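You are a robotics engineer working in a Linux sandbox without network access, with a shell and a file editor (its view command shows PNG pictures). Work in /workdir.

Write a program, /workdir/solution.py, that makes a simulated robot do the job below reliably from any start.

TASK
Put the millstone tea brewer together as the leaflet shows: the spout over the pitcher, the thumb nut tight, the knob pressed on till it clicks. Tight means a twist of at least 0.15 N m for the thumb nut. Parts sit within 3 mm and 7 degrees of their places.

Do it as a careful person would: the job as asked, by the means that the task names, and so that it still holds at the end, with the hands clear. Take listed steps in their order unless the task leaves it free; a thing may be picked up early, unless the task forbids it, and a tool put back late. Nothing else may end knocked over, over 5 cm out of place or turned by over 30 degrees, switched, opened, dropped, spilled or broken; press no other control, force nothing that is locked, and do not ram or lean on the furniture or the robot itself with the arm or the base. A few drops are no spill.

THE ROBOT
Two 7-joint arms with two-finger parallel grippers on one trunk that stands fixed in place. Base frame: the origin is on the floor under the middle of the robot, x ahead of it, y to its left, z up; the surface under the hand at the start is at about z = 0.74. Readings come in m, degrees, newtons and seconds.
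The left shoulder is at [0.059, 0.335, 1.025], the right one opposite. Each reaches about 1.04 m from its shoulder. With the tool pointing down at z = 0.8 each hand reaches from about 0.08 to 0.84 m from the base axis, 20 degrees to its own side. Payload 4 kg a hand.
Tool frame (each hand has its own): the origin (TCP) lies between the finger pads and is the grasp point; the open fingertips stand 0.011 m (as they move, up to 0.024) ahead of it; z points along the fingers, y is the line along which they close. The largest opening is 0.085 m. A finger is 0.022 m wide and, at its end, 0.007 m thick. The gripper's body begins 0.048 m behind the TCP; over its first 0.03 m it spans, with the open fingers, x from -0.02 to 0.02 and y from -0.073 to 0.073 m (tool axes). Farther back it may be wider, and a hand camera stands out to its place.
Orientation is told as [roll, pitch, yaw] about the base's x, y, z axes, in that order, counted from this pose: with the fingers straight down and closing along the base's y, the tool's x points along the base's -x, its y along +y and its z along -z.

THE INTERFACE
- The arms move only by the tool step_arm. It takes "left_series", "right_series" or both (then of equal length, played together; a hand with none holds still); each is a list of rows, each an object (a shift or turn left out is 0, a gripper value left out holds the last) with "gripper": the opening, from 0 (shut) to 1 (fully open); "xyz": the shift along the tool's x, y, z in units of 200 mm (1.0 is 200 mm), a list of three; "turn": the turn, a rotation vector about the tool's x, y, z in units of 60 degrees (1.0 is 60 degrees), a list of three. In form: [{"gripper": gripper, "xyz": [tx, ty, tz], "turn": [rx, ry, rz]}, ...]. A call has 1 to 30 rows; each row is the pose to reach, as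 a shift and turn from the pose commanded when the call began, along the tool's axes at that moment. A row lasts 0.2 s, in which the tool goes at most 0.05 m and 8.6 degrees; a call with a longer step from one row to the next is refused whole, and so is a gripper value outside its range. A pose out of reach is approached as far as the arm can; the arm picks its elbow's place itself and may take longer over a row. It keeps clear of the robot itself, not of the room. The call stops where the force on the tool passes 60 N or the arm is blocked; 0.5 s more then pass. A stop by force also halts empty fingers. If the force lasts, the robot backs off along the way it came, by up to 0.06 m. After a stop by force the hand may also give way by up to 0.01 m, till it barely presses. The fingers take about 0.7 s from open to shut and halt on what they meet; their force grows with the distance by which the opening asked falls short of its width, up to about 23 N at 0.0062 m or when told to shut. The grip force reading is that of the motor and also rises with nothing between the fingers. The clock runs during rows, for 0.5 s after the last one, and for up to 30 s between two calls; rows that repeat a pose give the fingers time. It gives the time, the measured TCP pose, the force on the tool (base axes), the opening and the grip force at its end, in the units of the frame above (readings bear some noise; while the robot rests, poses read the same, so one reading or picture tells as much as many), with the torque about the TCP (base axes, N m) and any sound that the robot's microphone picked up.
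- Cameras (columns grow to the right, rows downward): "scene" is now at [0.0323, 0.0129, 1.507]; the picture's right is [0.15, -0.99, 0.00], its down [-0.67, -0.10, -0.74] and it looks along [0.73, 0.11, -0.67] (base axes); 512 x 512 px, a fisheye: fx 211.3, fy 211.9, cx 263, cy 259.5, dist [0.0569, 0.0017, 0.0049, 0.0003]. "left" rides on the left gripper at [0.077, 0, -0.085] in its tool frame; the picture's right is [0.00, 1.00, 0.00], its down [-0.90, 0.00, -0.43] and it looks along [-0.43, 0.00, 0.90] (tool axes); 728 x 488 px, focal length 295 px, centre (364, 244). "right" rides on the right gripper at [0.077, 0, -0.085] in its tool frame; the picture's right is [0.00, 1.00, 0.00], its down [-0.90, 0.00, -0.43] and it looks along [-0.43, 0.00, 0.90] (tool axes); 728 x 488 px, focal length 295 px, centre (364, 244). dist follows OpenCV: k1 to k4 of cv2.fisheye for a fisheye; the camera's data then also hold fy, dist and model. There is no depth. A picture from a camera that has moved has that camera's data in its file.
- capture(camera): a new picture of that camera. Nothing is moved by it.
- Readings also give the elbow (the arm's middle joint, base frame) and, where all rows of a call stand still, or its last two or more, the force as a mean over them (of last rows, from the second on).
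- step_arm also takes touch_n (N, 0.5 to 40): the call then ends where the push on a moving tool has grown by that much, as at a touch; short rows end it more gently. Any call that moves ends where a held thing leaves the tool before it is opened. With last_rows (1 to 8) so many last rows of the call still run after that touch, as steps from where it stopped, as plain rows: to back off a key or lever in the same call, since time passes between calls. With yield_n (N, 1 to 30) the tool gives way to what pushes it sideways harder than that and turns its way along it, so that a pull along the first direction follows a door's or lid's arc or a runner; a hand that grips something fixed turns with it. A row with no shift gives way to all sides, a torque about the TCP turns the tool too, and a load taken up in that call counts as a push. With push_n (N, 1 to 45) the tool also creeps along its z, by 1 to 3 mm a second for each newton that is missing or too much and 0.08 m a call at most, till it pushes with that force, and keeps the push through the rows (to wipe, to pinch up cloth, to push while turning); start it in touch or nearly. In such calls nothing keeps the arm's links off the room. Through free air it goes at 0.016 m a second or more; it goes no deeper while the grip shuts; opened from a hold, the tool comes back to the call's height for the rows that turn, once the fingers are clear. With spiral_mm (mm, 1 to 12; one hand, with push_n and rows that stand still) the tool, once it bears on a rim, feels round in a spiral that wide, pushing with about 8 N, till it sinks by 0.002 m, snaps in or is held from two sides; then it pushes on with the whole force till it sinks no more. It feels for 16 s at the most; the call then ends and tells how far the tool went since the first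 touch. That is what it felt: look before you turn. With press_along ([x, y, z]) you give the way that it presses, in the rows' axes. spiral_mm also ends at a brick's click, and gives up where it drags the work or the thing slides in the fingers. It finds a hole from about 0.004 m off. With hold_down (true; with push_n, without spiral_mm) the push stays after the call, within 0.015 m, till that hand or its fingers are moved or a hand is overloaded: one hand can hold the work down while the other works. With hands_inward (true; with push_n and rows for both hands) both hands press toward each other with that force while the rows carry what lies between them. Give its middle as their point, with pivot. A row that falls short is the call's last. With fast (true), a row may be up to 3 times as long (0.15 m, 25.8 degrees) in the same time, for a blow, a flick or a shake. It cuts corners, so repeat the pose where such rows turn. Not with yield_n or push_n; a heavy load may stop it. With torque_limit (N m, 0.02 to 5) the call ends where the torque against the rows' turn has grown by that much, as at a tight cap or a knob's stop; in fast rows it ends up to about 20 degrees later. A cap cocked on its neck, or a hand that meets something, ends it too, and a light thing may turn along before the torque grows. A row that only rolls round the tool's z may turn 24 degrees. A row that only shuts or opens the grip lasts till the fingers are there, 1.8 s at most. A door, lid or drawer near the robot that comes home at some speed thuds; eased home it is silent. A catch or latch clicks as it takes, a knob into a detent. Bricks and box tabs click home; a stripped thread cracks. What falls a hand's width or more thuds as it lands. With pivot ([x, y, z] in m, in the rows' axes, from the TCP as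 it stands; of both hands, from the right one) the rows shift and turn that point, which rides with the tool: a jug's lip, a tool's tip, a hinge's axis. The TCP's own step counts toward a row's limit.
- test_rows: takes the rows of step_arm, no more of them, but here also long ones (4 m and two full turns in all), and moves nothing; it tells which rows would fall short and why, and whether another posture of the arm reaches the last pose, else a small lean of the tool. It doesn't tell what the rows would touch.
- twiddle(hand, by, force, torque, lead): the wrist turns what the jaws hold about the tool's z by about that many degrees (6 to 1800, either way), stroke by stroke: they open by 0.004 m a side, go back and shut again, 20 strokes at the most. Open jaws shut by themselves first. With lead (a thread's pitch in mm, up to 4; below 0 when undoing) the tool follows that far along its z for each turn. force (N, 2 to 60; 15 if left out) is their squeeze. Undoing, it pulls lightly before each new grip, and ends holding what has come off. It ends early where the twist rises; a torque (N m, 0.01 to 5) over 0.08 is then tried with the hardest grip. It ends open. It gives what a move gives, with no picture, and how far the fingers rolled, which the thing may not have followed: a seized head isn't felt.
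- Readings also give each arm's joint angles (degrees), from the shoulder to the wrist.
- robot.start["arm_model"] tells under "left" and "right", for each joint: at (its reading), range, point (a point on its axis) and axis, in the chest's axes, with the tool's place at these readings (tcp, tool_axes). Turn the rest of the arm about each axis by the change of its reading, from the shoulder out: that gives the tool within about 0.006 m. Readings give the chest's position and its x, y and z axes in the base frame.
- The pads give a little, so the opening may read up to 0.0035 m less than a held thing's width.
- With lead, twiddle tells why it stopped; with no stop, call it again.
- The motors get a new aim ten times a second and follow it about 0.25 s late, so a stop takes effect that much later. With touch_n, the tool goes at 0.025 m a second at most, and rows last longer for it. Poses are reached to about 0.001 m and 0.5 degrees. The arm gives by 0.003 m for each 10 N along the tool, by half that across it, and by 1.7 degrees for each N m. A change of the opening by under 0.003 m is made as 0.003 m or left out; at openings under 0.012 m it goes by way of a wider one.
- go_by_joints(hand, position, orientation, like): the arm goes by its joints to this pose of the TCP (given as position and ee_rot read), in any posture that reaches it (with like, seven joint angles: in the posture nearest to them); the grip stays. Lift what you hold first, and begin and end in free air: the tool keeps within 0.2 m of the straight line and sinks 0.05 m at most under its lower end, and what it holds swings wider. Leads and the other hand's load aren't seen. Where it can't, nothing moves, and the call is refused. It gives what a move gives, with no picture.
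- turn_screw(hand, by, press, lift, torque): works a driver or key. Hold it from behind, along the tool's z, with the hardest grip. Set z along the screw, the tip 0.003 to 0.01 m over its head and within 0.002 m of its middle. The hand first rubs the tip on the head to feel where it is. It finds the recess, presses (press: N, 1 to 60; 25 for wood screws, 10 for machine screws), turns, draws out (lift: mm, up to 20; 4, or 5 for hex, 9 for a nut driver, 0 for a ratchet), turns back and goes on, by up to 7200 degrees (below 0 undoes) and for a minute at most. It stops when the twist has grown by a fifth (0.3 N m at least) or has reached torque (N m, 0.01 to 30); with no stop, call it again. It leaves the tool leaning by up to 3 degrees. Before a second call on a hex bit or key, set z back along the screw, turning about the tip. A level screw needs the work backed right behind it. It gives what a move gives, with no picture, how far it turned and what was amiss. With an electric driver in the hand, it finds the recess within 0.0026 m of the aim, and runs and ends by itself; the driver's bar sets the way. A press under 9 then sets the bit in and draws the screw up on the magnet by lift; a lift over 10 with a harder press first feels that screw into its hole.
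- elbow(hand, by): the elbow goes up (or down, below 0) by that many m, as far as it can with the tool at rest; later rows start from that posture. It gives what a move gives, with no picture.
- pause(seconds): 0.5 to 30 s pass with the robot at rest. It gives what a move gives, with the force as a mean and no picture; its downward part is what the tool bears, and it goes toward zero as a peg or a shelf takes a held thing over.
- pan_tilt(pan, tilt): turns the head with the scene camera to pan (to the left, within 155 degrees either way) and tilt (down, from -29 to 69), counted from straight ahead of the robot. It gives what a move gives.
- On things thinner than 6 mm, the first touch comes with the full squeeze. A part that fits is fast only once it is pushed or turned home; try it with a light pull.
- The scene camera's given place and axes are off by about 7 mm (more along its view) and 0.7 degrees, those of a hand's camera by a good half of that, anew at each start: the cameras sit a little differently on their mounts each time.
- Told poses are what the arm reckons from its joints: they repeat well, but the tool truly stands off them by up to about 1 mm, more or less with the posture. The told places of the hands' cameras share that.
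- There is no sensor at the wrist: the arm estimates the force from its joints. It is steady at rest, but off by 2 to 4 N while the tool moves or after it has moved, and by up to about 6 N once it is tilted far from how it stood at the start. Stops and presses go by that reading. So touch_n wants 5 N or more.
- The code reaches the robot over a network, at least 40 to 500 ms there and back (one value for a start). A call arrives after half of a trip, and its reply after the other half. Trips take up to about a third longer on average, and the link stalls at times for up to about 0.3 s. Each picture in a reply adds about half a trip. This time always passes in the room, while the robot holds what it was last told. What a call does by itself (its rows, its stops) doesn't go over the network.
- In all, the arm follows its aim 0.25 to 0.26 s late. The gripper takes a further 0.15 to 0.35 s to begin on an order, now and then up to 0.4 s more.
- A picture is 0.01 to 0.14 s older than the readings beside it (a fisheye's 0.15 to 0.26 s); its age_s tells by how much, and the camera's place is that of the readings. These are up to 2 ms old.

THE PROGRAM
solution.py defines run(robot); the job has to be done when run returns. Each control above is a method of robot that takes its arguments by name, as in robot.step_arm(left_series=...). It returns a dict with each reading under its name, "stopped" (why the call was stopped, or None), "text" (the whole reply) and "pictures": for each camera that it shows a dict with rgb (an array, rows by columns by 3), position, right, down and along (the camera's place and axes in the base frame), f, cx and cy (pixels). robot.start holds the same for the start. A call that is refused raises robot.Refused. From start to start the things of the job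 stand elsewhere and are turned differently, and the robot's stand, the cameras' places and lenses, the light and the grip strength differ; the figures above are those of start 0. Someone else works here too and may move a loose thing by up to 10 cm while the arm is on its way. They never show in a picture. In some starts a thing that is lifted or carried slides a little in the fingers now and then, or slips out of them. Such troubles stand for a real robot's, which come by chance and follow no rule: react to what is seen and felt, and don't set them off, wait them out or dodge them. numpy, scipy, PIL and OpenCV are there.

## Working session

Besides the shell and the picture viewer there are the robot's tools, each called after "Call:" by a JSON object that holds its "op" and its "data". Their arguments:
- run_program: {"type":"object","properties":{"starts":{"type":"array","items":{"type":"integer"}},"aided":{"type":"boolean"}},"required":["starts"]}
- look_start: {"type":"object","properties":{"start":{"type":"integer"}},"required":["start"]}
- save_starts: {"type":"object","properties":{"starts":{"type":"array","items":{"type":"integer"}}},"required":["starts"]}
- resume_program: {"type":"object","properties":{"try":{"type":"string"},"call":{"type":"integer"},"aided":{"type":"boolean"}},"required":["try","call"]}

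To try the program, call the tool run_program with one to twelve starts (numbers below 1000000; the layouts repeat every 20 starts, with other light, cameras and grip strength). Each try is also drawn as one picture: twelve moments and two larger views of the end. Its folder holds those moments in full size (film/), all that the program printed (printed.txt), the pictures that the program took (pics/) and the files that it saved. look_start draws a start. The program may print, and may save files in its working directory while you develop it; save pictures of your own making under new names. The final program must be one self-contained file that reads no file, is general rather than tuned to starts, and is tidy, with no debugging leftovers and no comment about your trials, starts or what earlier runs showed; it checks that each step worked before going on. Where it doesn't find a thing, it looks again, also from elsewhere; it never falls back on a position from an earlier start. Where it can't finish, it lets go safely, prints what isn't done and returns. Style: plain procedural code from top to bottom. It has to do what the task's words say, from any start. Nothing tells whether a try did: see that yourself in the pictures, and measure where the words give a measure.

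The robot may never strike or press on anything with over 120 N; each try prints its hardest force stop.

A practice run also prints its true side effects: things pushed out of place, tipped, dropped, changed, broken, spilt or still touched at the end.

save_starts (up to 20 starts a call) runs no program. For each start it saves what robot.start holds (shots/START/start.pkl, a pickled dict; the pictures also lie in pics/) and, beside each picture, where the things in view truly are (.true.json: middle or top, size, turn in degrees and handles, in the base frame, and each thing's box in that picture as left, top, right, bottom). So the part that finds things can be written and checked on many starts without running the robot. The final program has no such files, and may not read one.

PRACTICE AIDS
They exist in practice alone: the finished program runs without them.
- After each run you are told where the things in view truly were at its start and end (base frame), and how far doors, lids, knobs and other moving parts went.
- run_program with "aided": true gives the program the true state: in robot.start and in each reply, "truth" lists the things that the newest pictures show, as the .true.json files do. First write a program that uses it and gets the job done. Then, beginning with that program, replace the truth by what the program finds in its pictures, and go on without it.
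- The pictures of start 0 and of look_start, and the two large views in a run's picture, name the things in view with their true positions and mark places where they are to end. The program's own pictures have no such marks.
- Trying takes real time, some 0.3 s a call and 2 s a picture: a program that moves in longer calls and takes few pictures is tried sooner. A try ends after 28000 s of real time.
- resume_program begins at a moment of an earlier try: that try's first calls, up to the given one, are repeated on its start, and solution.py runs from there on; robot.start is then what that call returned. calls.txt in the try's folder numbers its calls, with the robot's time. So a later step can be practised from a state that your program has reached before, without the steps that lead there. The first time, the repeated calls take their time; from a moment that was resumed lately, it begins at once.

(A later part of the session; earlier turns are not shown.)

```bash
cd /workdir && sed -n '/MARK washer/,$p' runs/020_start34/dbg.txt | grep -v TEST | cut -c1-200 | head -40; grep TEST runs/020_start34/dbg.txt | sed 's/#[0-9]*//; s/[0-9.]\+//g' | sort | uniq -c | sort -rn | head -4
```

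```text
#386 v44 MARK washer 336.5
#394 v46 relocate washer [310.7 71.6 765.9 2.4 0. ] 0.86 [-0.3 0.2 0. ] TE [0.3 -0.6 -0.4] t0 y-0
#400 v47 grip washer 28.0 [0.6 0. 0.4 -0.3 -0.1 -0.3] [0.1 0. -0.1 -0.1 0.5 0. ] 0.67 [310.7 71.6 790.3 142.4 180. ]
 #407 step_arm {} [0.4145, 0.0695, 0.8935] [-1.3, 1.8, 1.4] [-0.36, -0.14, -0.17] 0.0 stopped in row 4 (left hand): the held thing left the tool; the commanded pose is now the measured one
the washer slipped from the fingers; trying again
#445 v51 fallen washer [432.2 91.2 828.2 84.7 0.6] 0.8 0.63
#605 v55 fallen washer [432.3 91.2 828.5 -61. 1.1] 0.78 0.63
#641 v58 fallen washer [432. 91.1 828.5 -136.1 1.1] 0.8 0.62
no hand can take the washer from where it is; trying again
 #642 step_arm {} [0.4314, 0.1076, 0.961] [-0.5, 0.4, 0.2] [-0.22, -0.08, 0.09] 0.0853 left hand out of reach, approached as far as the arm can: row 3 (row 3: joint 6, 7 at its end (1 is at the should
#698 v60 fallen washer [432. 90.9 828.9 -25.4 4.4] 0.79 0.61
#734 v63 fallen washer [432.1 91. 828.4 96.3 1. ] 0.8 0.63
no hand can take the washer from where it is; trying again
 #735 step_arm {} [0.4305, 0.1073, 0.96] [-0.4, 0.0, 0.3] [-0.07, -0.11, 0.02] 0.0853 left hand out of reach, approached as far as the arm can: row 3 (row 3: joint 6, 7 at its end (1 is at the shoulde
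#791 v65 fallen washer [432.2 91.1 833.2 126.3 174.3] 0.79 0.6
#827 v68 fallen washer [429.3 110.6 771.8 59.6 24.5] 0.02 0.08
#931 v70 fallen washer [432.1 91.1 833.2 -58.5 179.7] 0.79 0.59
#967 v73 fallen washer [432. 91. 828.1 -58.5 1.5] 0.8 0.63
no hand can take the washer from where it is; trying again
 #968 step_arm {} [0.4307, 0.1076, 0.96] [-0.2, 0.6, 0.3] [-0.17, 0.01, -0.23] 0.0853 left hand out of reach, approached as far as the arm can: row 3 (row 3: joint 6, 7 at its end (1 is at the shoulde
#1024 v75 fallen washer [561.5 142.1 791.5 104.8 137.8] 0.29 0.21
#1080 v77 fallen washer [579.9 148.2 891.3 -104.2 98.9] 0.34 0.25
no hand can take the washer from where it is; trying again
#1137 v79 fallen washer [431.7 90.9 832.6 179.7 178.7] 0.76 0.47
#1173 v82 fallen washer [431.9 91. 828.4 6.8 1. ] 0.79 0.62
no hand can take the washer from where it is; trying again
 #1174 step_arm {} [0.4282, 0.1069, 0.966] [-1.9, -0.1, 0.9] [-0.09, -0.16, -0.19] 0.0853 left hand out of reach, approached as far as the arm can: row 4 (row 4: joint 6, 7 at its end (1 is at the sho
#1230 v84 fallen washer [562.4 142.9 788.2 -95.6 137. ] 0.33 0.24
#1286 v86 fallen washer [581.8 121.7 861.3 75.3 73.2] 0.39 0.28
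no hand can take the washer from where it is; trying again
#1343 v88 fallen washer [432.1 91. 833.3 -44.3 178.7] 0.75 0.48
#1379 v91 fallen washer [432.1 91.1 828. -25.1 1.1] 0.8 0.62
no hand can take the washer from where it is; trying again
 #1380 step_arm {} [0.4292, 0.1074, 0.9671] [-0.2, -0.4, 2.9] [-0.01, -0.06, -0.11] 0.0853 left hand out of reach, approached as far as the arm can: row 4 (row 4: joint 6, 7 at its end (1 is at the sh
#1436 v93 fallen washer [432.4 91.1 833.5 -23.7 177. ] 0.79 0.59
#1472 v96 fallen washer [432.1 91.1 828.5 -61. 1.5] 0.8 0.63
no hand can take the washer from where it is; trying again
 #1473 step_arm {} [0.4311, 0.1078, 0.9604] [-0.2, -0.4, 1.6] [-0.03, 0.07, -0.1] 0.0853 left hand out of reach, approached as far as the arm can: row 3 (row 3: joint 6, 7 at its end (1 is at the shou
Stopped: the washer could not be placed
the left hand can't make room
    240   TEST left hand would fall short: row , , , ,  (row : joint ,  at its end ( is at the shoulder); short by  m and  degrees; another posture
    190   TEST left hand would fall short: row  (row : joint ,  at its end ( is at the shoulder); short by  m and  degrees; another posture of the arm r
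    130   TEST left hand would fall short: row , , , ,  (row : joint ,  at its end ( is at the shoulder); short by  m and  degrees; another posture 
     56   TEST left hand would fall short: row , , ,  (row : joint ,  at its end ( is at the shoulder); short by  m and  degrees; another posture of
```

```bash
cd /workdir && cat dev/joints.py; grep -v TEST runs/020_start34/dbg.txt | grep -n "MARK\|clear way" | cut -c1-100 | head; grep TEST runs/020_start34/dbg.txt | head -3; python3 dev/joints.py runs/020_start34 left 1 200 | awk 'NR%2' | head -50
```

```text
import sys,pickle
L=pickle.load(open(sys.argv[1]+'/log.pkl','rb')); h=sys.argv[2]; last=None
for n,c,a,r in L['calls']:
    if int(sys.argv[3])<=n<=int(sys.argv[4]) and c!='pause':
        s=([round(1000*x) for x in r[h+'_position']],round(r[h+'_ee_rot'][2]),[round(x) for x in r[h+'_joint angles']],[round(1000*x) for x in r[h+'_elbow']])
        if last is None or max(abs(p-q) for p,q in zip(s[2],last))>8: print(n,*s); last=s[2]
1:#42 v8 MARK pillar 56.8
13:#102 v20 MARK pitcher 153.2
14:the left hand has no clear way; trying again
23:#197 v28 MARK cup 218.1
24:the left hand has no clear way; trying again
25:the left hand has no clear way; trying again
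34:#348 v36 MARK bed 288.7
43:#386 v44 MARK washer 336.5
 #103 TEST left hand would fall short: row 4, 5, 6, 7 (row 4: joint 6, 7 at its end (1 is at the shoulder); short by 0.023 m and 14.0 degrees; another posture of
 #104 TEST left hand would fall short: row 5, 6, 7, 8, 9 (row 5: joint 6, 7 at its end (1 is at the shoulder); short by 0.001 m and 16.0 degrees; another posture
 #105 TEST left hand would fall short: row 5, 6, 7, 8, 9 (row 5: joint 6, 7 at its end (1 is at the shoulder); short by 0.002 m and 14.0 degrees; another posture
1 [376, -3, 1070] 0 [43, 21, -4, 77, 2, 83, 132] [171, 233, 1419]
16 [400, 0, 1090] -22 [39, 23, -8, 70, 3, 88, 155] [189, 232, 1413]
24 [369, 12, 930] -19 [41, 25, -7, 97, 3, 58, 150] [198, 218, 1406]
32 [386, -186, 930] 84 [65, 47, 17, 58, -13, 77, 46] [196, 53, 1311]
40 [355, 124, 930] -119 [83, 24, 65, 114, -26, 58, -66] [91, 156, 1407]
48 [509, -36, 805] 169 [73, 46, 34, 110, -31, 2, -13] [156, 39, 1313]
65 [307, -207, 809] 139 [71, 42, -5, 108, -88, -22, 61] [155, 64, 1336]
71 [239, -65, 875] 139 [34, 38, -49, 102, -146, -56, 124] [279, 193, 1357]
86 [416, 70, 858] 140 [4, 41, -50, 102, -142, -55, 150] [334, 316, 1344]
161 [511, 116, 870] -59 [7, 40, -30, 90, -157, -57, 14] [325, 302, 1350]
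176 [373, 34, 872] 147 [3, 50, -70, 103, -129, -67, 123] [377, 324, 1301]
195 [369, 29, 860] 140 [4, 51, -70, 104, -126, -66, 127] [385, 318, 1293]
```

```bash
cd /workdir && wc src/*.py && cat src/40_motion.py src/50_survey.py
```

```text
  255  1495 11052 src/10_shapes.py
  273  1651 13313 src/20_vision.py
  292  2000 15286 src/30_find.py
  271  1443 11431 src/40_motion.py
  176   971  7844 src/50_survey.py
  253  1732 13603 src/60_handle.py
  271  1277 10854 src/70_place.py
 1791 10569 83383 total


# ---------------------------------------------------------------- moving the arms

DOWN = np.diag([-1.0, 1.0, -1.0, 1.0])
SIDE = {"left": 1, "right": -1}
FULL_OPENING = 85.0
HIGH = 1090.0
UPPER_ARM, FOREARM, WRIST_LENGTH, ARM_REACH = 421.0, 314.0, 310.0, 724.0
WRIST_MIDDLE = 173.0


class Trouble(Exception):
    """A step did not work."""


class Stuck(Exception):
    """The job can't be finished."""


def call(control, **arguments):
    """Runs one of the robot's controls and keeps its readings."""
    try:
        reply = getattr(WORLD["robot"], control)(**arguments)
    except WORLD["robot"].Refused as refusal:
        raise Trouble(f"{control} was refused: {refusal}") from refusal
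    if "left_position" in reply:
        WORLD["last"] = reply
    if "snap" in reply["text"] or "click" in reply["text"]:
        WORLD["clicked"] = True
    return reply


def tool_of(hand):
    roll, pitch, yaw = WORLD["last"][hand + "_ee_rot"]
    return pose(*1000 * np.array(WORLD["last"][hand + "_position"]), yaw, pitch, roll) @ DOWN


def width_of(hand):
    return 1000 * WORLD["last"][hand + "_grip_width"]


def held_pose(hand):
    return tool_of(hand) @ WORLD["load"][hand]["grip"]


def lose(name, fallen=False):
    """Notes that a part has to be looked for, and whether it may have tumbled."""
    WORLD["lost"][name] = WORLD["things"].pop(name), fallen


def note_fall(hand):
    name = WORLD["load"][hand]["name"]
    WORLD["lost"][name] = held_pose(hand), True
    del WORLD["load"][hand]


def upright(x, y, z, yaw):
    """The tool pose with the fingers straight down."""
    return pose(x, y, z, yaw) @ DOWN


def look(hand):
    call("pause", seconds=0.5)
    picture = call("capture", camera=hand)["pictures"][hand]
    return make_view(picture, hand, tool_of(hand), width_of(hand), WORLD["load"].get(hand))


def row_for(start, goal):
    shift, turn = offset(start, goal).reshape(2, 3) @ start[:3, :3]
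    return {"xyz": (shift / 200).tolist(), "turn": (turn / 60).tolist()}


def follow(hand, poses, openings=None, **options):
    """Moves through the poses, one a row. Returns the last reply; a stop ends the way."""
    for first in range(0, len(poses), 24):
        start = tool_of(hand)
        rows = [row_for(start, goal) for goal in poses[first:first + 24]]
        for row, width in zip(rows, (openings or [])[first:]):
            row["gripper"], WORLD["shut"][hand] = min(width / FULL_OPENING, 1.0), width == 0
        reply = call("step_arm", **{hand + "_series": rows}, **options)
        load = WORLD["load"].get(hand)
        if load and ("left the tool" in reply["text"] or width_of(hand) < 0.7 * load["width"]):
            note_fall(hand)
            raise Trouble(f"the {load['name']} slipped from the fingers")
        if reply["stopped"] or "out of reach" in reply["text"]:
            break
    return reply


def in_reach(hand, poses):
    """Whether the arm, from its present posture, can go through the poses."""
    rows = [row_for(tool_of(hand), goal) for goal in poses[::-max(3, len(poses) // 25 + 1)][::-1]]
    for before, row in zip(rows, rows[1:]):
        turn = np.array(row["turn"])
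        if np.linalg.norm(turn - before["turn"]) > 3:
            row["turn"] = (turn - 6 * unit(turn)).tolist()
    return "fall short" not in call("test_rows", **{hand + "_series": rows})["text"]


def between(start, goal, step=30.0, yaw_turn=None):
    """Poses from start to goal, at most step mm and 7 degrees apart, turning about the vertical by yaw_turn."""
    yaw_turn = wrap(yaw_of(goal) - yaw_of(start)) if yaw_turn is None else yaw_turn
    spin = np.r_[np.zeros(5), yaw_turn]
    rest = offset(start, nudged(goal, -spin))
    count = int(max(np.linalg.norm(rest[:3]) / step, (abs(yaw_turn) + np.linalg.norm(rest[3:])) / 7)) + 1
    return [nudged(nudged(start, rest * k / count), spin * k / count) for k in range(1, count + 1)]


def move(hand, goal, step=30.0, **options):
    return follow(hand, between(tool_of(hand), goal, step), **options)


def set_opening(hand, width):
    return follow(hand, [tool_of(hand)] * 2, [width] * 2)


def shoulder_of(hand):
    return np.array([59.0, 335.0 * SIDE[hand], 1025.0])


def bearing_of(hand, tool):
    x, y, _ = apply(tool, [0, 0, -WRIST_LENGTH]) - shoulder_of(hand)
    return np.degrees(np.arctan2(y, x))


def winding(hand, tool):
    """How far the wrist is wound from the middle of its range at this tool pose."""
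    return wrap(yaw_of(tool) - bearing_of(hand, tool) - WRIST_MIDDLE * SIDE[hand])


def yaw_for(hand, x, y, wound):
    """The yaw at which the left wrist is wound that far over the point, or the right one as its mirror image."""
    return bearing_of(hand, upright(x, y, HIGH, 0)) + (WRIST_MIDDLE + wound) * SIDE[hand]


def winding_now(hand):
    by_joint = -SIDE[hand] * WORLD["last"][hand + "_joint angles"][6]
    return by_joint + wrap(winding(hand, tool_of(hand)) - by_joint)


def angle_between(a, b, opposite):
    """The angle between the sides a and b of a triangle."""
    return np.degrees(np.arccos(np.clip((a ** 2 + b ** 2 - opposite ** 2) / (2 * a * b), -1, 1)))


def spare_reach(hand, tool):
    """By how many mm the tool pose lies within reach, with the wrist not overbent and the elbow ahead."""
    to_wrist = apply(tool, [0, 0, -WRIST_LENGTH]) - shoulder_of(hand)
    span = np.linalg.norm(to_wrist)
    bend = np.degrees(np.arccos(to_wrist @ tool[:3, 2] / span)) - angle_between(span, FOREARM, UPPER_ARM)
    rise = np.degrees(np.arcsin(to_wrist[2] / span)) + angle_between(span, UPPER_ARM, FOREARM)
    return min(ARM_REACH - span, 3 * (span - 240), 5 * (108 - bend), 3 * (95 - rise))


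def obstacles(things, without=None):
    """Points on everything that the hand has to keep off."""
    clouds = [apply(where, SHAPES[name]["cloud"]) for name, where in things.items() if name != without]
    return np.vstack(clouds + WORLD["scenery"])


def clearance(tool, boxes, cloud):
    """The least distance between boxes that ride with the tool and a cloud of points, up to 50 mm."""
    boxes, points = np.array(boxes, float), apply(inverse(tool), cloud)
    low, high = boxes[:, 0::2], boxes[:, 1::2]
    points = points[np.all((points > low.min(0) - 50) & (points < high.max(0) + 50), axis=1), None]
    gaps = np.maximum(low - points, points - high)
    return (np.linalg.norm(np.maximum(gaps, 0), axis=2) + np.minimum(gaps.max(2), 0)).min(initial=50.0)


def lowest(tool, boxes):
    return tool[2, 3] + (np.reshape(boxes, (-1, 3, 2)) * tool[2, :3, None]).min(2).sum(1).min()


def hand_boxes(width, load=None):
    boxes = finger_boxes(width) + PALM_BOXES + WRIST_BOXES
    if load:
        points = apply(load["grip"], SHAPES[load["name"]]["hull"])
        boxes.append(np.c_[points.min(0), points.max(0)].ravel())
    return boxes


def can_stand(hand, tool, boxes, cloud, margin=13.0):
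    return (spare_reach(hand, tool) > margin - 15 and lowest(tool, boxes) > TABLE + margin
            and clearance(tool, boxes, cloud) > margin)


def tracks(hand, goal, step):
    """Ways to the goal as seen from above: straight, or with the turn made on the spot, ever nearer to the robot."""
    start = tool_of(hand)
    turn = winding(hand, goal) + bearing_of(hand, goal) - winding_now(hand) - bearing_of(hand, start)
    yield [start] + between(start, goal, step, turn)
    for back in (0, 70, 140):
        via = (start[:3, 3] + goal[:3, 3]) / 2 - back * WORLD["facing"][:3, 0]
        a, b = (pose(*(via - m[:3, 3])) @ m for m in (start, goal))
        yield [start] + between(start, a, step) + between(a, b, step, turn) + between(b, goal, step)


def heights_along(hand, track, boxes, cloud, margin):
    """Heights that clear everything along a track, rising first and sinking last. A load is kept low."""
    ends, needed = (track[0][2, 3], track[-1][2, 3]), []
    for tool in track:
        levels = np.arange(min(ends) if hand in WORLD["load"] else tool[2, 3], max(HIGH, *ends) + 20, 8)
        levels = [*levels, *np.arange(levels[0], min(ends), -8)]
        needed.append(next((z for z in levels if can_stand(hand, at_height(tool, z), boxes, cloud, margin)), np.inf))
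    needed = np.max([needed, [ends[0]] + needed[:-1], needed[1:] + [ends[1]]], axis=0)
    return np.minimum(np.maximum.accumulate(needed), np.maximum.accumulate(needed[::-1])[::-1])


def route(hand, goal, boxes):
    """The lowest clear way to the goal that the arm can follow, or None."""
    cloud, step = obstacles(WORLD["things"]), 20.0 if hand in WORLD["load"] else 35.0
    for margin in (12, 4):
        options = [(heights_along(hand, track, boxes, cloud, margin), track) for track in tracks(hand, goal, step)]
        for heights, track in sorted(options, key=lambda option: option[0].max() + 3 * len(option[1])):
            if heights.max() < np.inf:
                stops = [track[0], *map(at_height, track, heights), goal]
                way = [m for a, b in zip(stops, stops[1:]) if np.abs(offset(a, b)).max() > 0.01
                       for m in between(a, b, 1.3 * step)] or [goal]
                if in_reach(hand, way):
                    return way
    return None


def try_travel(hand, goal, opening=None):
    """Takes the hand and its load to the goal, setting its opening on the way. False if there is no clear way."""
    make_room(hand)
    width = max(width_of(hand), 0)
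    boxes = hand_boxes(width, WORLD["load"].get(hand)) + finger_boxes(width if opening is None else opening)
    way = route(hand, goal, boxes)
    if way is None:
        return False
    early = sum(apart(m, tool_of(hand)) < 0.01 for m in way[:-1])
    reply = follow(hand, way, None if opening is None else [width] * early + [opening] * (len(way) - early))
    if reply["stopped"] or np.abs(offset(tool_of(hand), goal)).max() > 6:
        raise Trouble(f"the {hand} hand did not arrive: {reply['stopped'] or 'out of reach'}")
    return True


def travel(hand, goal, opening=None):
    if not try_travel(hand, goal, opening):
        raise Trouble(f"the {hand} hand has no clear way")


def rest_poses(hand):
    """Tool poses beside the robot, those well clear of the wall first."""
    poses = [pose(*shoulder_of(hand)[:2], yaw=bearing * SIDE[hand]) @ upright(out, 0, z, 60 * SIDE[hand])
             for out, z, bearing in [(320, 960, 60), (300, 950, 80), (400, 1000, 50)]]
    return sorted(poses, key=lambda tool: -clearance(tool, hand_boxes(FULL_OPENING), obstacles({})))


def make_room(hand):
    """Only one hand is over the table at a time: the other goes to rest at its side."""
    other = WORLD["working"]
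    if other not in (hand, None) and not any(try_travel(other, tool) for tool in rest_poses(other)):
        raise Trouble(f"the {other} hand can't make room")
    WORLD["working"] = hand


def viewpoint(point, height, yaw, behind=30.0):
    """The tool pose, that high over a point, whose camera stands that far short of the point."""
    return upright(*point[:2], point[2] + height, yaw) @ pose(x=behind - 77)


def look_from(hand, tools, opening=None, margin=13.0):
    """The view from the first of these tool poses that the hand can get to, in a list; empty if there is none."""
    boxes, cloud = hand_boxes(opening or width_of(hand), WORLD["load"].get(hand)), obstacles(WORLD["things"])
    for tool in islice((t for t in tools if can_stand(hand, t, boxes, cloud, margin)), 0, 9, 4):
        if try_travel(hand, tool, opening):
            return [look(hand)]
    return []


# ---------------------------------------------------------------- looking over the table

PARTS = ("pillar", "pitcher", "cup", "bed", "washer", "nut", "bowl", "basket", "lid", "handle", "knob")


def area_round(where, reach):
    x, y = where[:2, 3]
    return max(x - reach, WORK_AREA[0]), min(x + reach, WORK_AREA[1]), y - reach, y + reach


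def loose_parts():
    held = [load["name"] for load in WORLD["load"].values()]
    return [name for name in PARTS if name not in WORLD["done"] + held]


def find_base():
    """Looks down from above the leaflet's top till the base and the leaflet's plane are found."""
    views = []
    for hand in HANDS:
        move(hand, at_height(tool_of(hand), HIGH - 20))
    for spots in ([("right", 450, -250), ("left", 450, 200), ("left", 400, 0)],
                  [("left", 330, 100), ("left", 520, 300), ("left", 400, 420), ("right", 480, -50)]):
        for hand, x, y in spots:
            travel(hand, upright(x, y, HIGH, yaw_for(hand, x, y, -150)))
            views.append(look(hand))
        base, sure = find_slab(views, "base", WORK_AREA)
        if sure > 0.45:
            break
    else:
        raise Trouble("the base is not in sight")
    leaflet, _ = find_leaflet(views, base)
    face = [(-4, y, z) for y in np.arange(-700, 500, 10) for z in np.linspace(0, LEAFLET_LENGTH + 6, 30)]
    wall = [(10, y, z) for y in np.arange(-1000, 1000, 40) for z in np.arange(-280, 480, 40)]
    WORLD["scenery"] += [apply(leaflet, face), apply(leaflet @ pose(z=LEAFLET_LENGTH, pitch=-LEAFLET_LEAN), wall)]
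    WORLD.update(leaflet=leaflet, facing=pose(*base[:3, 3], yaw_of(leaflet)))
    WORLD["things"]["base"] = base
    return views


def look_over(hand, spots, height=190.0):
    """A view of each spot (a point, and how far the wrist is wound), or from as near to it as the arm gets."""
    views = []
    for spot, wound in spots:
        inward = unit(np.array([380 - spot[0], 100 * SIDE[hand] - spot[1], 0]))
        points = [spot + pull * inward for pull in range(0, 300, 20)]
        tools = (viewpoint(point, height + lift, yaw_for(hand, *point[:2], wound), behind=60)
                 for point in points for lift in (0, 40, 80))
        views += look_from(hand, tools, FULL_OPENING, 25)
    return views


def look_round(hand, where, height):
    """Views of one place from four sides, beginning with the nearer end of the wrist's range."""
    windings = (-140, -55, 30, 115)[::1 if winding_now(hand) * SIDE[hand] < 0 else -1]
    return look_over(hand, [(where[:3, 3], wound) for wound in windings], height)


def tour(hand):
    """Views of the base and what stands round it, from several sides. A camera's first tour calibrates it."""
    stops = (-60, 180, -150), (-60, 0, -145), (-60, -220, -110), (-30, -220, -30), (-70, -60, 45), (-50, 120, 100)
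    views = look_over(hand, [(apply(WORLD["facing"], [x, y * SIDE[hand], 0]), wound) for x, y, wound in stops])
    if hand not in WORLD["calibrated"]:
        calibrate(hand, views, WORLD["things"])
        WORLD["calibrated"].add(hand)
    return views


def note_clutter(views):
    """Adds the coloured boxes that are no part of the brewer to what the hands keep off."""
    points = plan_points(area_round(WORLD["facing"], 560), TABLE + 30, 8.0)
    points = points[plan_colour(views, points, "vivid") > 0.6]
    for name, where in WORLD["things"].items():
        points = points[np.linalg.norm(points[:, :2] - where[:2, 3], axis=1) > SHAPES[name]["radius"] + 30]
    WORLD["scenery"] += [points + [0, 0, 14], points - [0, 0, 10]]


def survey():
    """Finds the base, the leaflet, the holder and the parts, and calibrates the left camera on them."""
    things, high_views = WORLD["things"], find_base()
    views = tour("left") + [view for view in high_views if view["hand"] == "left"]
    area = area_round(things["base"], 400)
    holder, sure = find_slab(views, "holder", area)
    if sure > 0.45:
        things["holder"] = refine(views, "holder", holder, STANDING, {})
    find_parts(views, PARTS, area)
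    calibrate("left", views, things)
    missing = [name for name in PARTS if name not in things]
    if missing:
        find_parts(views + tour("right"), missing, area_round(things["base"], 480))
    note_clutter(views + [view for view in high_views if view["hand"] == "right"])
    spread = cv2.convexHull(np.float32([where[:2, 3] for where in things.values()]))
    WORLD["spots"] = [p for p in plan_points(area, TABLE, 15.0).reshape(-1, 3)
                      if cv2.pointPolygonTest(spread, tuple(p[:2]), False) > 0]


def is_gone(view, name, where):
    """Whether the view should show the thing there, and doesn't."""
    things = WORLD["things"]
    if len(outline(view, name, where, things)[0]) < 80 or apart(where, camera_of(view)) > 300:
        return False
    return support([view], name, search([view], name, [where], level_grid(3, 1.5), things), things) < 0.2


def note_changes(views):
    """Loses the loose parts that most of the views miss, and tells which."""
    things = WORLD["things"]
    gone = [name for name in loose_parts()
            if name in things and sum(is_gone(view, name, things[name]) for view in views) > len(views) / 3]
    for name in gone:
        lose(name)
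    return gone


def expect_no_change(views):
    gone = note_changes(views)
    if gone:
        raise Trouble(f"the {gone[0]} is not where it was")


def seek(name):
    """Looks for a part round its last place, then over the whole table, with one hand and then the other."""
    things, views = WORLD["things"], []
    was, fallen = WORLD["lost"].pop(name, (WORLD["facing"], False))
    near, far = sorted(HANDS, key=lambda hand: hand != WORLD["working"])
    for hand, everywhere in (near, False), (near, True), (far, True):
        views += tour(hand) if everywhere else look_round(hand, at_height(was, TABLE), 215)
        area = area_round(things["base"], 450) if everywhere else area_round(was, 174)
        note_changes(views)
        find_parts(views, [name], area)
        if name in things and not fallen:
            return
        if name in things and confirm(hand, name):
            return
        find_fallen(views, name, area, 0.25)
        if name in things and confirm(hand, name):
            return


def confirm(hand, name):
    """Looks from close by how a part lies that may have tumbled. False if it isn't there after all."""
    middle = middle_of(name, WORLD["things"][name])
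    find_fallen(look_round(hand, middle, 115), name, area_round(middle, CELL / 2 - 1), 0.3)
    return name in WORLD["things"]


def follow_base():
    """Finds the base anew, and with it the parts that are mounted on it."""
    things, views = WORLD["things"], tour(WORLD["working"])
    found, _ = find_slab(views, "base", area_round(things["base"], 280))
    found = found @ pose(yaw=180 * (abs(wrap(yaw_of(found) - yaw_of(things["base"]))) > 90))
    found = refine(views, "base", found, STANDING, {}, reaches=(6, 4, 2, 1.5))
    moved = {name: found @ inverse(things["base"]) @ things[name] for name in ["base"] + WORLD["done"]}
    if support(views, "base", found, moved) > 0.45:
        things.update(moved)
    note_changes(views)


def find_what_moved(needed):
    if WORLD.pop("base moved", False):
        follow_base()
    if needed not in WORLD["things"]:
        seek(needed)
    for name in list(WORLD["lost"]):
        seek(name)
    if needed not in WORLD["things"]:
        raise Stuck(f"the {needed} is nowhere in sight")


def begin(robot):
    for shape in SHAPES.values():
        prepare_shape(shape)
    WORLD.update(robot=robot, last=robot.start, mount={hand: np.eye(4) for hand in HANDS}, calibrated=set(),
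                 things={}, lost={}, load={}, scenery=[np.zeros((0, 3))], facing=np.eye(4), working=None, done=[],
                 shut=dict.fromkeys(HANDS, False))
```

```bash
cd /workdir && cat src/60_handle.py
```

```text
# ---------------------------------------------------------------- choosing grasps

# For each part: what it goes on, its seat there, how deep it enters, how high on it the fingertips go,
# and its width between the pads. "girths" are the heights at which leaning fingers can take it, "wall" is
# the radius of a wall that it is taken by, "shun" the angle that the pads keep from its lip, spout or lug,
# and "proud" how high it rests before it is screwed or pressed home.
FITS = {
    "pillar": dict(on="base", seat=pose(SOCKET_X, 0, 8), depth=10, tips=52, width=41.0, girths=[71]),
    "pitcher": dict(on="base", seat=pose(PITCHER_X, 0, 14, -90), depth=4, tips=14, width=48.6, girths=[22], shun=45),
    "cup": dict(on="base", seat=pose(CUP_X, 0, 14), depth=4, tips=12, width=47.6, girths=[26]),
    "bed": dict(on="pillar", seat=pose(z=74), depth=22, tips=8, width=5.6, girths=[], wall=43.5, shun=60),
    "washer": dict(on="bed", seat=pose(z=6), depth=16, tips=0.8, width=28.7, girths=[]),
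    "nut": dict(on="washer", seat=pose(z=5), depth=11, tips=2, width=25.7, girths=[9], proud=6.1),
    "bowl": dict(on="washer", seat=pose(yaw=180), depth=18, tips=36, width=59.7, girths=[42, 26], shun=50),
    "basket": dict(on="bowl", seat=pose(z=34), depth=28, tips=29.3, width=56.2, girths=[33]),
    "lid": dict(on="basket", seat=pose(z=30), depth=7.5, tips=8.5, width=57.5, girths=[11.5]),
    "handle": dict(on="bowl", seat=pose(LUG_X, 0, 40), depth=13.7, tips=32, width=14.2, girths=[43]),
    "knob": dict(on="lid", seat=pose(z=16), depth=8, tips=6, width=19.6, girths=[13.5], proud=1.2),
}
PLAY = 18.0


def seat_of(name, things=None):
    """Where a part belongs. On a round part, the base sets which way it faces."""
    things, on = things or WORLD["things"], FITS[name]["on"]
    return pose(*things[on][:3, 3], yaw_of(things[on if SHAPES[on]["period"] else "base"])) @ FITS[name]["seat"]


def obstacles_at_turn_of(name):
    """What the hand will have to keep off once all earlier parts are in place."""
    things = dict(WORLD["things"])
    for earlier in PARTS[:PARTS.index(name)]:
        things[earlier] = seat_of(earlier, things)
    return obstacles(things, name)


def straight_grasps(name):
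    """Tool poses, in the part's frame, by which it is taken along its axis."""
    fit = FITS[name]
    z, wall = fit["tips"] + reach_of_tips(fit["width"]), fit.get("wall", 0)
    options = [pose(yaw=yaw) @ upright(0, y, z, 0) for yaw in range(0, 360, 10) for y in {-wall, wall}]
    return [g for g in options if abs(g[0, 1]) <= np.cos(np.radians(fit.get("shun", 0))) + 1e-6 or g[0, 3] < -1]


def leaning_grasps(name, where):
    """Tool poses, in the part's frame, that lean about a level line along which the fingers close."""
    fit, heading = FITS[name], np.degrees(np.arctan2(where[1, 2], where[0, 2]))
    yaws = heading + np.arange(0, 360, 180 if 6 < tilt_of(where) < 174 else 30)
    pads = [pose(x, 0, bite - reach_of_tips(fit["width"]))
            for x, bite in [(0, 10), (0, 4), (3, 3), (-3, 3), (7.5, 4), (-7.5, 4)]]
    options = [inverse(where) @ pose(*apply(where, [0, 0, z]), yaw, lean) @ DOWN @ pad for pad in pads
               for z in fit["girths"] for yaw in yaws for lean in (20, -20, 35, -35, 45, -45, 55, -55)]
    return [g for g in options if clearance(g, hand_boxes(fit["width"] + 7), SHAPES[name]["cloud"]) > 1.5]


def merit(hand, tool, width, cloud):
    """How well the hand can work at this pose; -inf where it can't."""
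    boxes, wound = hand_boxes(width), abs(winding(hand, tool))
    spare = min(spare_reach(hand, tool), spare_reach(hand, raised(tool, 70)))
    if spare < 0 or wound > 160 or lowest(tool, boxes) < TABLE + 0.5:
        return -np.inf
    room = clearance(tool, boxes, cloud[cloud[:, 2] > lowest(tool, boxes)])
    if room < 1.5:
        return -np.inf
    return min(room, 20) + min(room, 8) + min(spare, 50) / 4 - max(0, wound - 120) / 4


def plan_mounting(name):
    """The best hand and grasp for taking the part to its seat, and the turn at which it goes there; or None."""
    where, cloud, width = WORLD["things"][name], obstacles(WORLD["things"], name), FITS[name]["width"]
    best, best_score, known = None, -np.inf, {}
    for hand, grasp in product(HANDS, straight_grasps(name)):
        taking = favour(hand, where @ grasp) + merit(hand, where @ grasp, width + PLAY, cloud)
        for yaw in range(0, 360, SHAPES[name]["period"] or 10) if taking > -np.inf else ():
            tool = seat_of(name) @ pose(yaw=yaw) @ grasp
            key = hand, tuple(np.round(tool, 2).ravel())
            if key not in known:
                known[key] = merit(hand, tool, width + 10, cloud) - abs(winding(hand, tool)) / 100
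            score = taking + known[key] - abs(winding(hand, tool) - winding(hand, where @ grasp)) / 40
            if score > best_score:
                best, best_score = (hand, grasp, pose(yaw=yaw)), score
    return best


def favour(hand, tool):
    """A bonus for the hand that is at work, and a penalty for a grasp like one that has failed."""
    failed = sum(other == hand and np.abs(offset(tool, tried)).max() < 25 for other, tried in WORLD["failed"])
    return 3 * (hand == WORLD["working"]) + 6 * (hand in WORLD["calibrated"]) - 12 * failed


def footing(name, tool, grip):
    """How a part held so can be set on the table: upright if the hand allows it, else on its side; or None."""
    for attitude in pose(), tool @ pose(pitch=97) @ grip, tool @ pose(pitch=-97) @ grip:
        points = apply(attitude, SHAPES[name]["hull"])
        place = pose(*-middle_of(name, attitude)[:2, 3], TABLE - points[:, 2].min()) @ attitude
        if tilt_of(place) < 90 and lowest(place @ inverse(grip), hand_boxes(FITS[name]["width"])) > TABLE - 1.5:
            return place
    return None


def plan_moving(name):
    """The best hand and grasp for moving the part to a free spot and righting it; or None."""
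    where, cloud, width = WORLD["things"][name], obstacles(WORLD["things"], name), FITS[name]["width"]
    straight, leaning = straight_grasps(name), leaning_grasps(name, where)
    costs = [tilt_of(where) / 4] * len(straight) + list(np.linspace(12, 30, len(leaning)))
    best, best_score = None, -np.inf
    for hand, (grasp, cost) in product(HANDS, zip(straight + leaning, costs)):
        tool = where @ grasp
        score = favour(hand, tool) + merit(hand, tool, width + PLAY, cloud) - cost
        if score > best_score and lowest(tool, hand_boxes(width)) > TABLE + 0.5:
            place = footing(name, tool, inverse(grasp))
            if place is not None and score - tilt_of(place) > best_score:
                best, best_score = (hand, grasp), score - tilt_of(place)
    return best


def is_in_the_way(name):
    """Whether a loose part lies on the base, or will be hard to get at once the earlier parts are in place."""
    where, cloud = WORLD["things"][name], obstacles_at_turn_of(name)
    x, y, _ = apply(inverse(WORLD["things"]["base"]) @ where, SHAPES[name]["hull"]).T
    if np.any((np.abs(x) < 106) & (np.abs(y) < 46)):
        return True
    return tilt_of(where) > 6 or all(merit(hand, where @ grasp, FITS[name]["width"] + PLAY, cloud) < 20
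                                     for hand, grasp in product(HANDS, straight_grasps(name)))


# ---------------------------------------------------------------- taking parts

def view_from_above(hand, hover, opening=None):
    """A view with the camera nearly over what lies under the hover pose, if the hand can stand there."""
    tools = (raised(hover @ pose(x=-back), lift) for back in (60, 40, 20, 0) for lift in range(0, 120, 15))
    return look_from(hand, tools, opening)


def view_from_hover(hand, hover, opening=None):
    """A view from the hover pose, or from as much higher as it takes to be clear."""
    views = look_from(hand, (raised(hover, lift) for lift in range(0, 100, 10)), opening)
    if not views:
        travel(hand, hover, opening)
    return views or [look(hand)]


def relocate(views, name):
    """Measures a thing anew near its last place. False if it isn't there."""
    things = WORLD["things"]
    was, period = things[name], SHAPES[name]["period"]
    where = search(views, name, [was], level_grid(4, 0.8), things)
    slack = (5, 5, 0.2, 0.01, 0.01, 3 if period or tilt_of(was) > 6 else 0.01)
    where = best_fit(views, name, turns_within(where, 10 * bool(period), 2.5), slack, things, reaches=(2.5, 1.5))
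    where = with_lip_found(views, name, where)
    dbg('relocate', name, where, support(views, name, where, things), offset(was, where)[[0,1,5]], te(name, where))
    if support(views, name, where, things) < 0.35 or is_gone(views[-1], name, where):
        return False
    things[name] = at_height(where, was[2, 3])
    return True


def fit_in_hand(view, name, grip, reaches=(3, 2, 1.5)):
    """The pose in the fingers that fits the picture best, near the given one."""
    tool = view["tool"]
    if "wall" in FITS[name]:
        guesses, slack = [tool @ pose(yaw=a) @ grip for a in (0, -2, 2, -4, 4)], (5, 5, 5, 5, 15, 10)
    elif "boxes" in SHAPES[name]:
        guesses, slack = turns_within(tool @ grip, 9, 3), (4, 4, 4, 5, 15, 5)
    else:
        guesses, slack = [tool @ grip], (3, 1, 3, 1, 15, 3 if SHAPES[name]["period"] else 0.01)
    return inverse(tool) @ best_fit([view], name, guesses, slack, {}, axes=tool[:3, :3], reaches=reaches)


def backed(tool, by):
    """The tool pose moved up by that much, along the faces of the pads."""
    return pose(*by * unit([0, 0, 1] - tool[2, 1] * tool[:3, 1])) @ tool


def depth_of_grasp(tool, name):
    """How far the fingers reach below the top of the part."""
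    top = apply(WORLD["things"][name], SHAPES[name]["hull"])[:, 2].max()
    return top - lowest(tool, finger_boxes(FITS[name]["width"]))


def reach_for(hand, name, grasp):
    """Looks at the part from close by and lowers the open fingers round it."""
    things, opening = WORLD["things"], FITS[name]["width"] + PLAY
    if hand not in WORLD["calibrated"]:
        tour(hand)
    tool = things[name] @ grasp
    depth = depth_of_grasp(tool, name)
    WORLD["failed"].append((hand, tool))
    hover = upright(*backed(tool, depth + 18)[:3, 3], yaw_of(tool))
    views = view_from_above(hand, at_height(hover, max(hover[2, 3], TABLE + 130)), opening)
    expect_no_change(views)
    views += view_from_hover(hand, backed(tool, depth + 18), opening)
    expect_no_change(views[-1:])
    if not relocate(views, name):
        lose(name)
        raise Trouble(f"the {name} is not where it was")
    tool = things[name] @ grasp
    move(hand, backed(tool, depth + 8), 15)
    if move(hand, backed(tool, 4), 5, touch_n=8)["stopped"]:
        raise Trouble(f"the fingers met something beside the {name}")
    move(hand, tool, 2)
    if np.abs(offset(tool_of(hand), tool)).max() > 3:
        raise Trouble(f"the {hand} hand does not get to the {name}")
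    WORLD["failed"].pop()


def pick(hand, name, grasp):
    """Takes the part, notes how it sits in the fingers and lifts it a little."""
    things, fit = WORLD["things"], FITS[name]
    reach_for(hand, name, grasp)
    tool = things[name] @ grasp
    set_opening(hand, 0)
    if abs(width_of(hand) - fit["width"]) > 3.5:
        WORLD["failed"].append((hand, tool))
        lose(name, fallen=True)
        raise Trouble(f"the fingers did not close on the {name}")
    view = look(hand)
    across = view["tool"][:3, 1]
    centred = pose(*across * offset(tool, view["tool"])[:3].dot(across)) @ things.pop(name)
    slack = (1, 1, 0.05, 0.05, 0.05, 2 if SHAPES[name]["period"] else 0.01)
    grip = inverse(view["tool"]) @ refine([view], name, centred, slack, {}, reaches=(3, 2))
    seen = fit_in_hand(view, name, grip)
    WORLD["load"][hand] = dict(name=name, grip=seen if "wall" in fit else grip, seen=seen, width=width_of(hand),
                               exact=exactness([view], name, view["tool"] @ seen, {}))
    dbg('grip', name, width_of(hand), offset(inverse(grasp), grip), offset(grip, seen), WORLD["load"][hand]["exact"], tool)
    if move(hand, raised(tool_of(hand), 16), 8)["stopped"]:
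        raise Trouble(f"the {name} did not come up with the hand")


def check_grip(hand, view):
    """Takes note if the part has slid in the fingers."""
    load, tool = WORLD["load"][hand], view["tool"]
    name = load["name"]

    def exact(grip):
        return exactness([view], name, tool @ grip, {})

    seen = fit_in_hand(view, name, load["seen"])
    if exact(seen) < 0.8 * load["exact"]:
        shifts = np.array([x * tool[:3, 0] + z * tool[:3, 2] for x in range(-4, 5) for z in np.arange(-4, 18, 0.5)])
        guesses = [search([view], name, [tool @ pose(pitch=pitch, roll=roll) @ load["seen"]], shifts, {}, 0.2)
                   for pitch, roll in product((0, -5, 5, -10, 10), (0, -3, 3, -6, 6))]
        guesses.sort(key=lambda guess: -support([view], name, guess, {}))
        slid = max((fit_in_hand(view, name, inverse(tool) @ guess, (6, 4, 2, 1.5)) for guess in guesses[:8]), key=exact)
        dbg('SLIDE?', offset(load["seen"], slid), exact(slid), exact(seen))
        if exact(slid) > exact(seen) + 0.11:
            seen = slid
    before, now = (project(view, apply(tool @ grip, SHAPES[name]["hull"])) for grip in (load["seen"], seen))
    dbg('check', name, width_of(hand), offset(load["seen"], seen), np.linalg.norm(now - before, axis=1).max(), exact(load['seen']), exact(seen), te(name, tool @ load['grip']))
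    if "wall" in FITS[name] or np.linalg.norm(now - before, axis=1).max() > 2.0:
        load.update(grip=seen @ inverse(load["seen"]) @ load["grip"], seen=seen)
```

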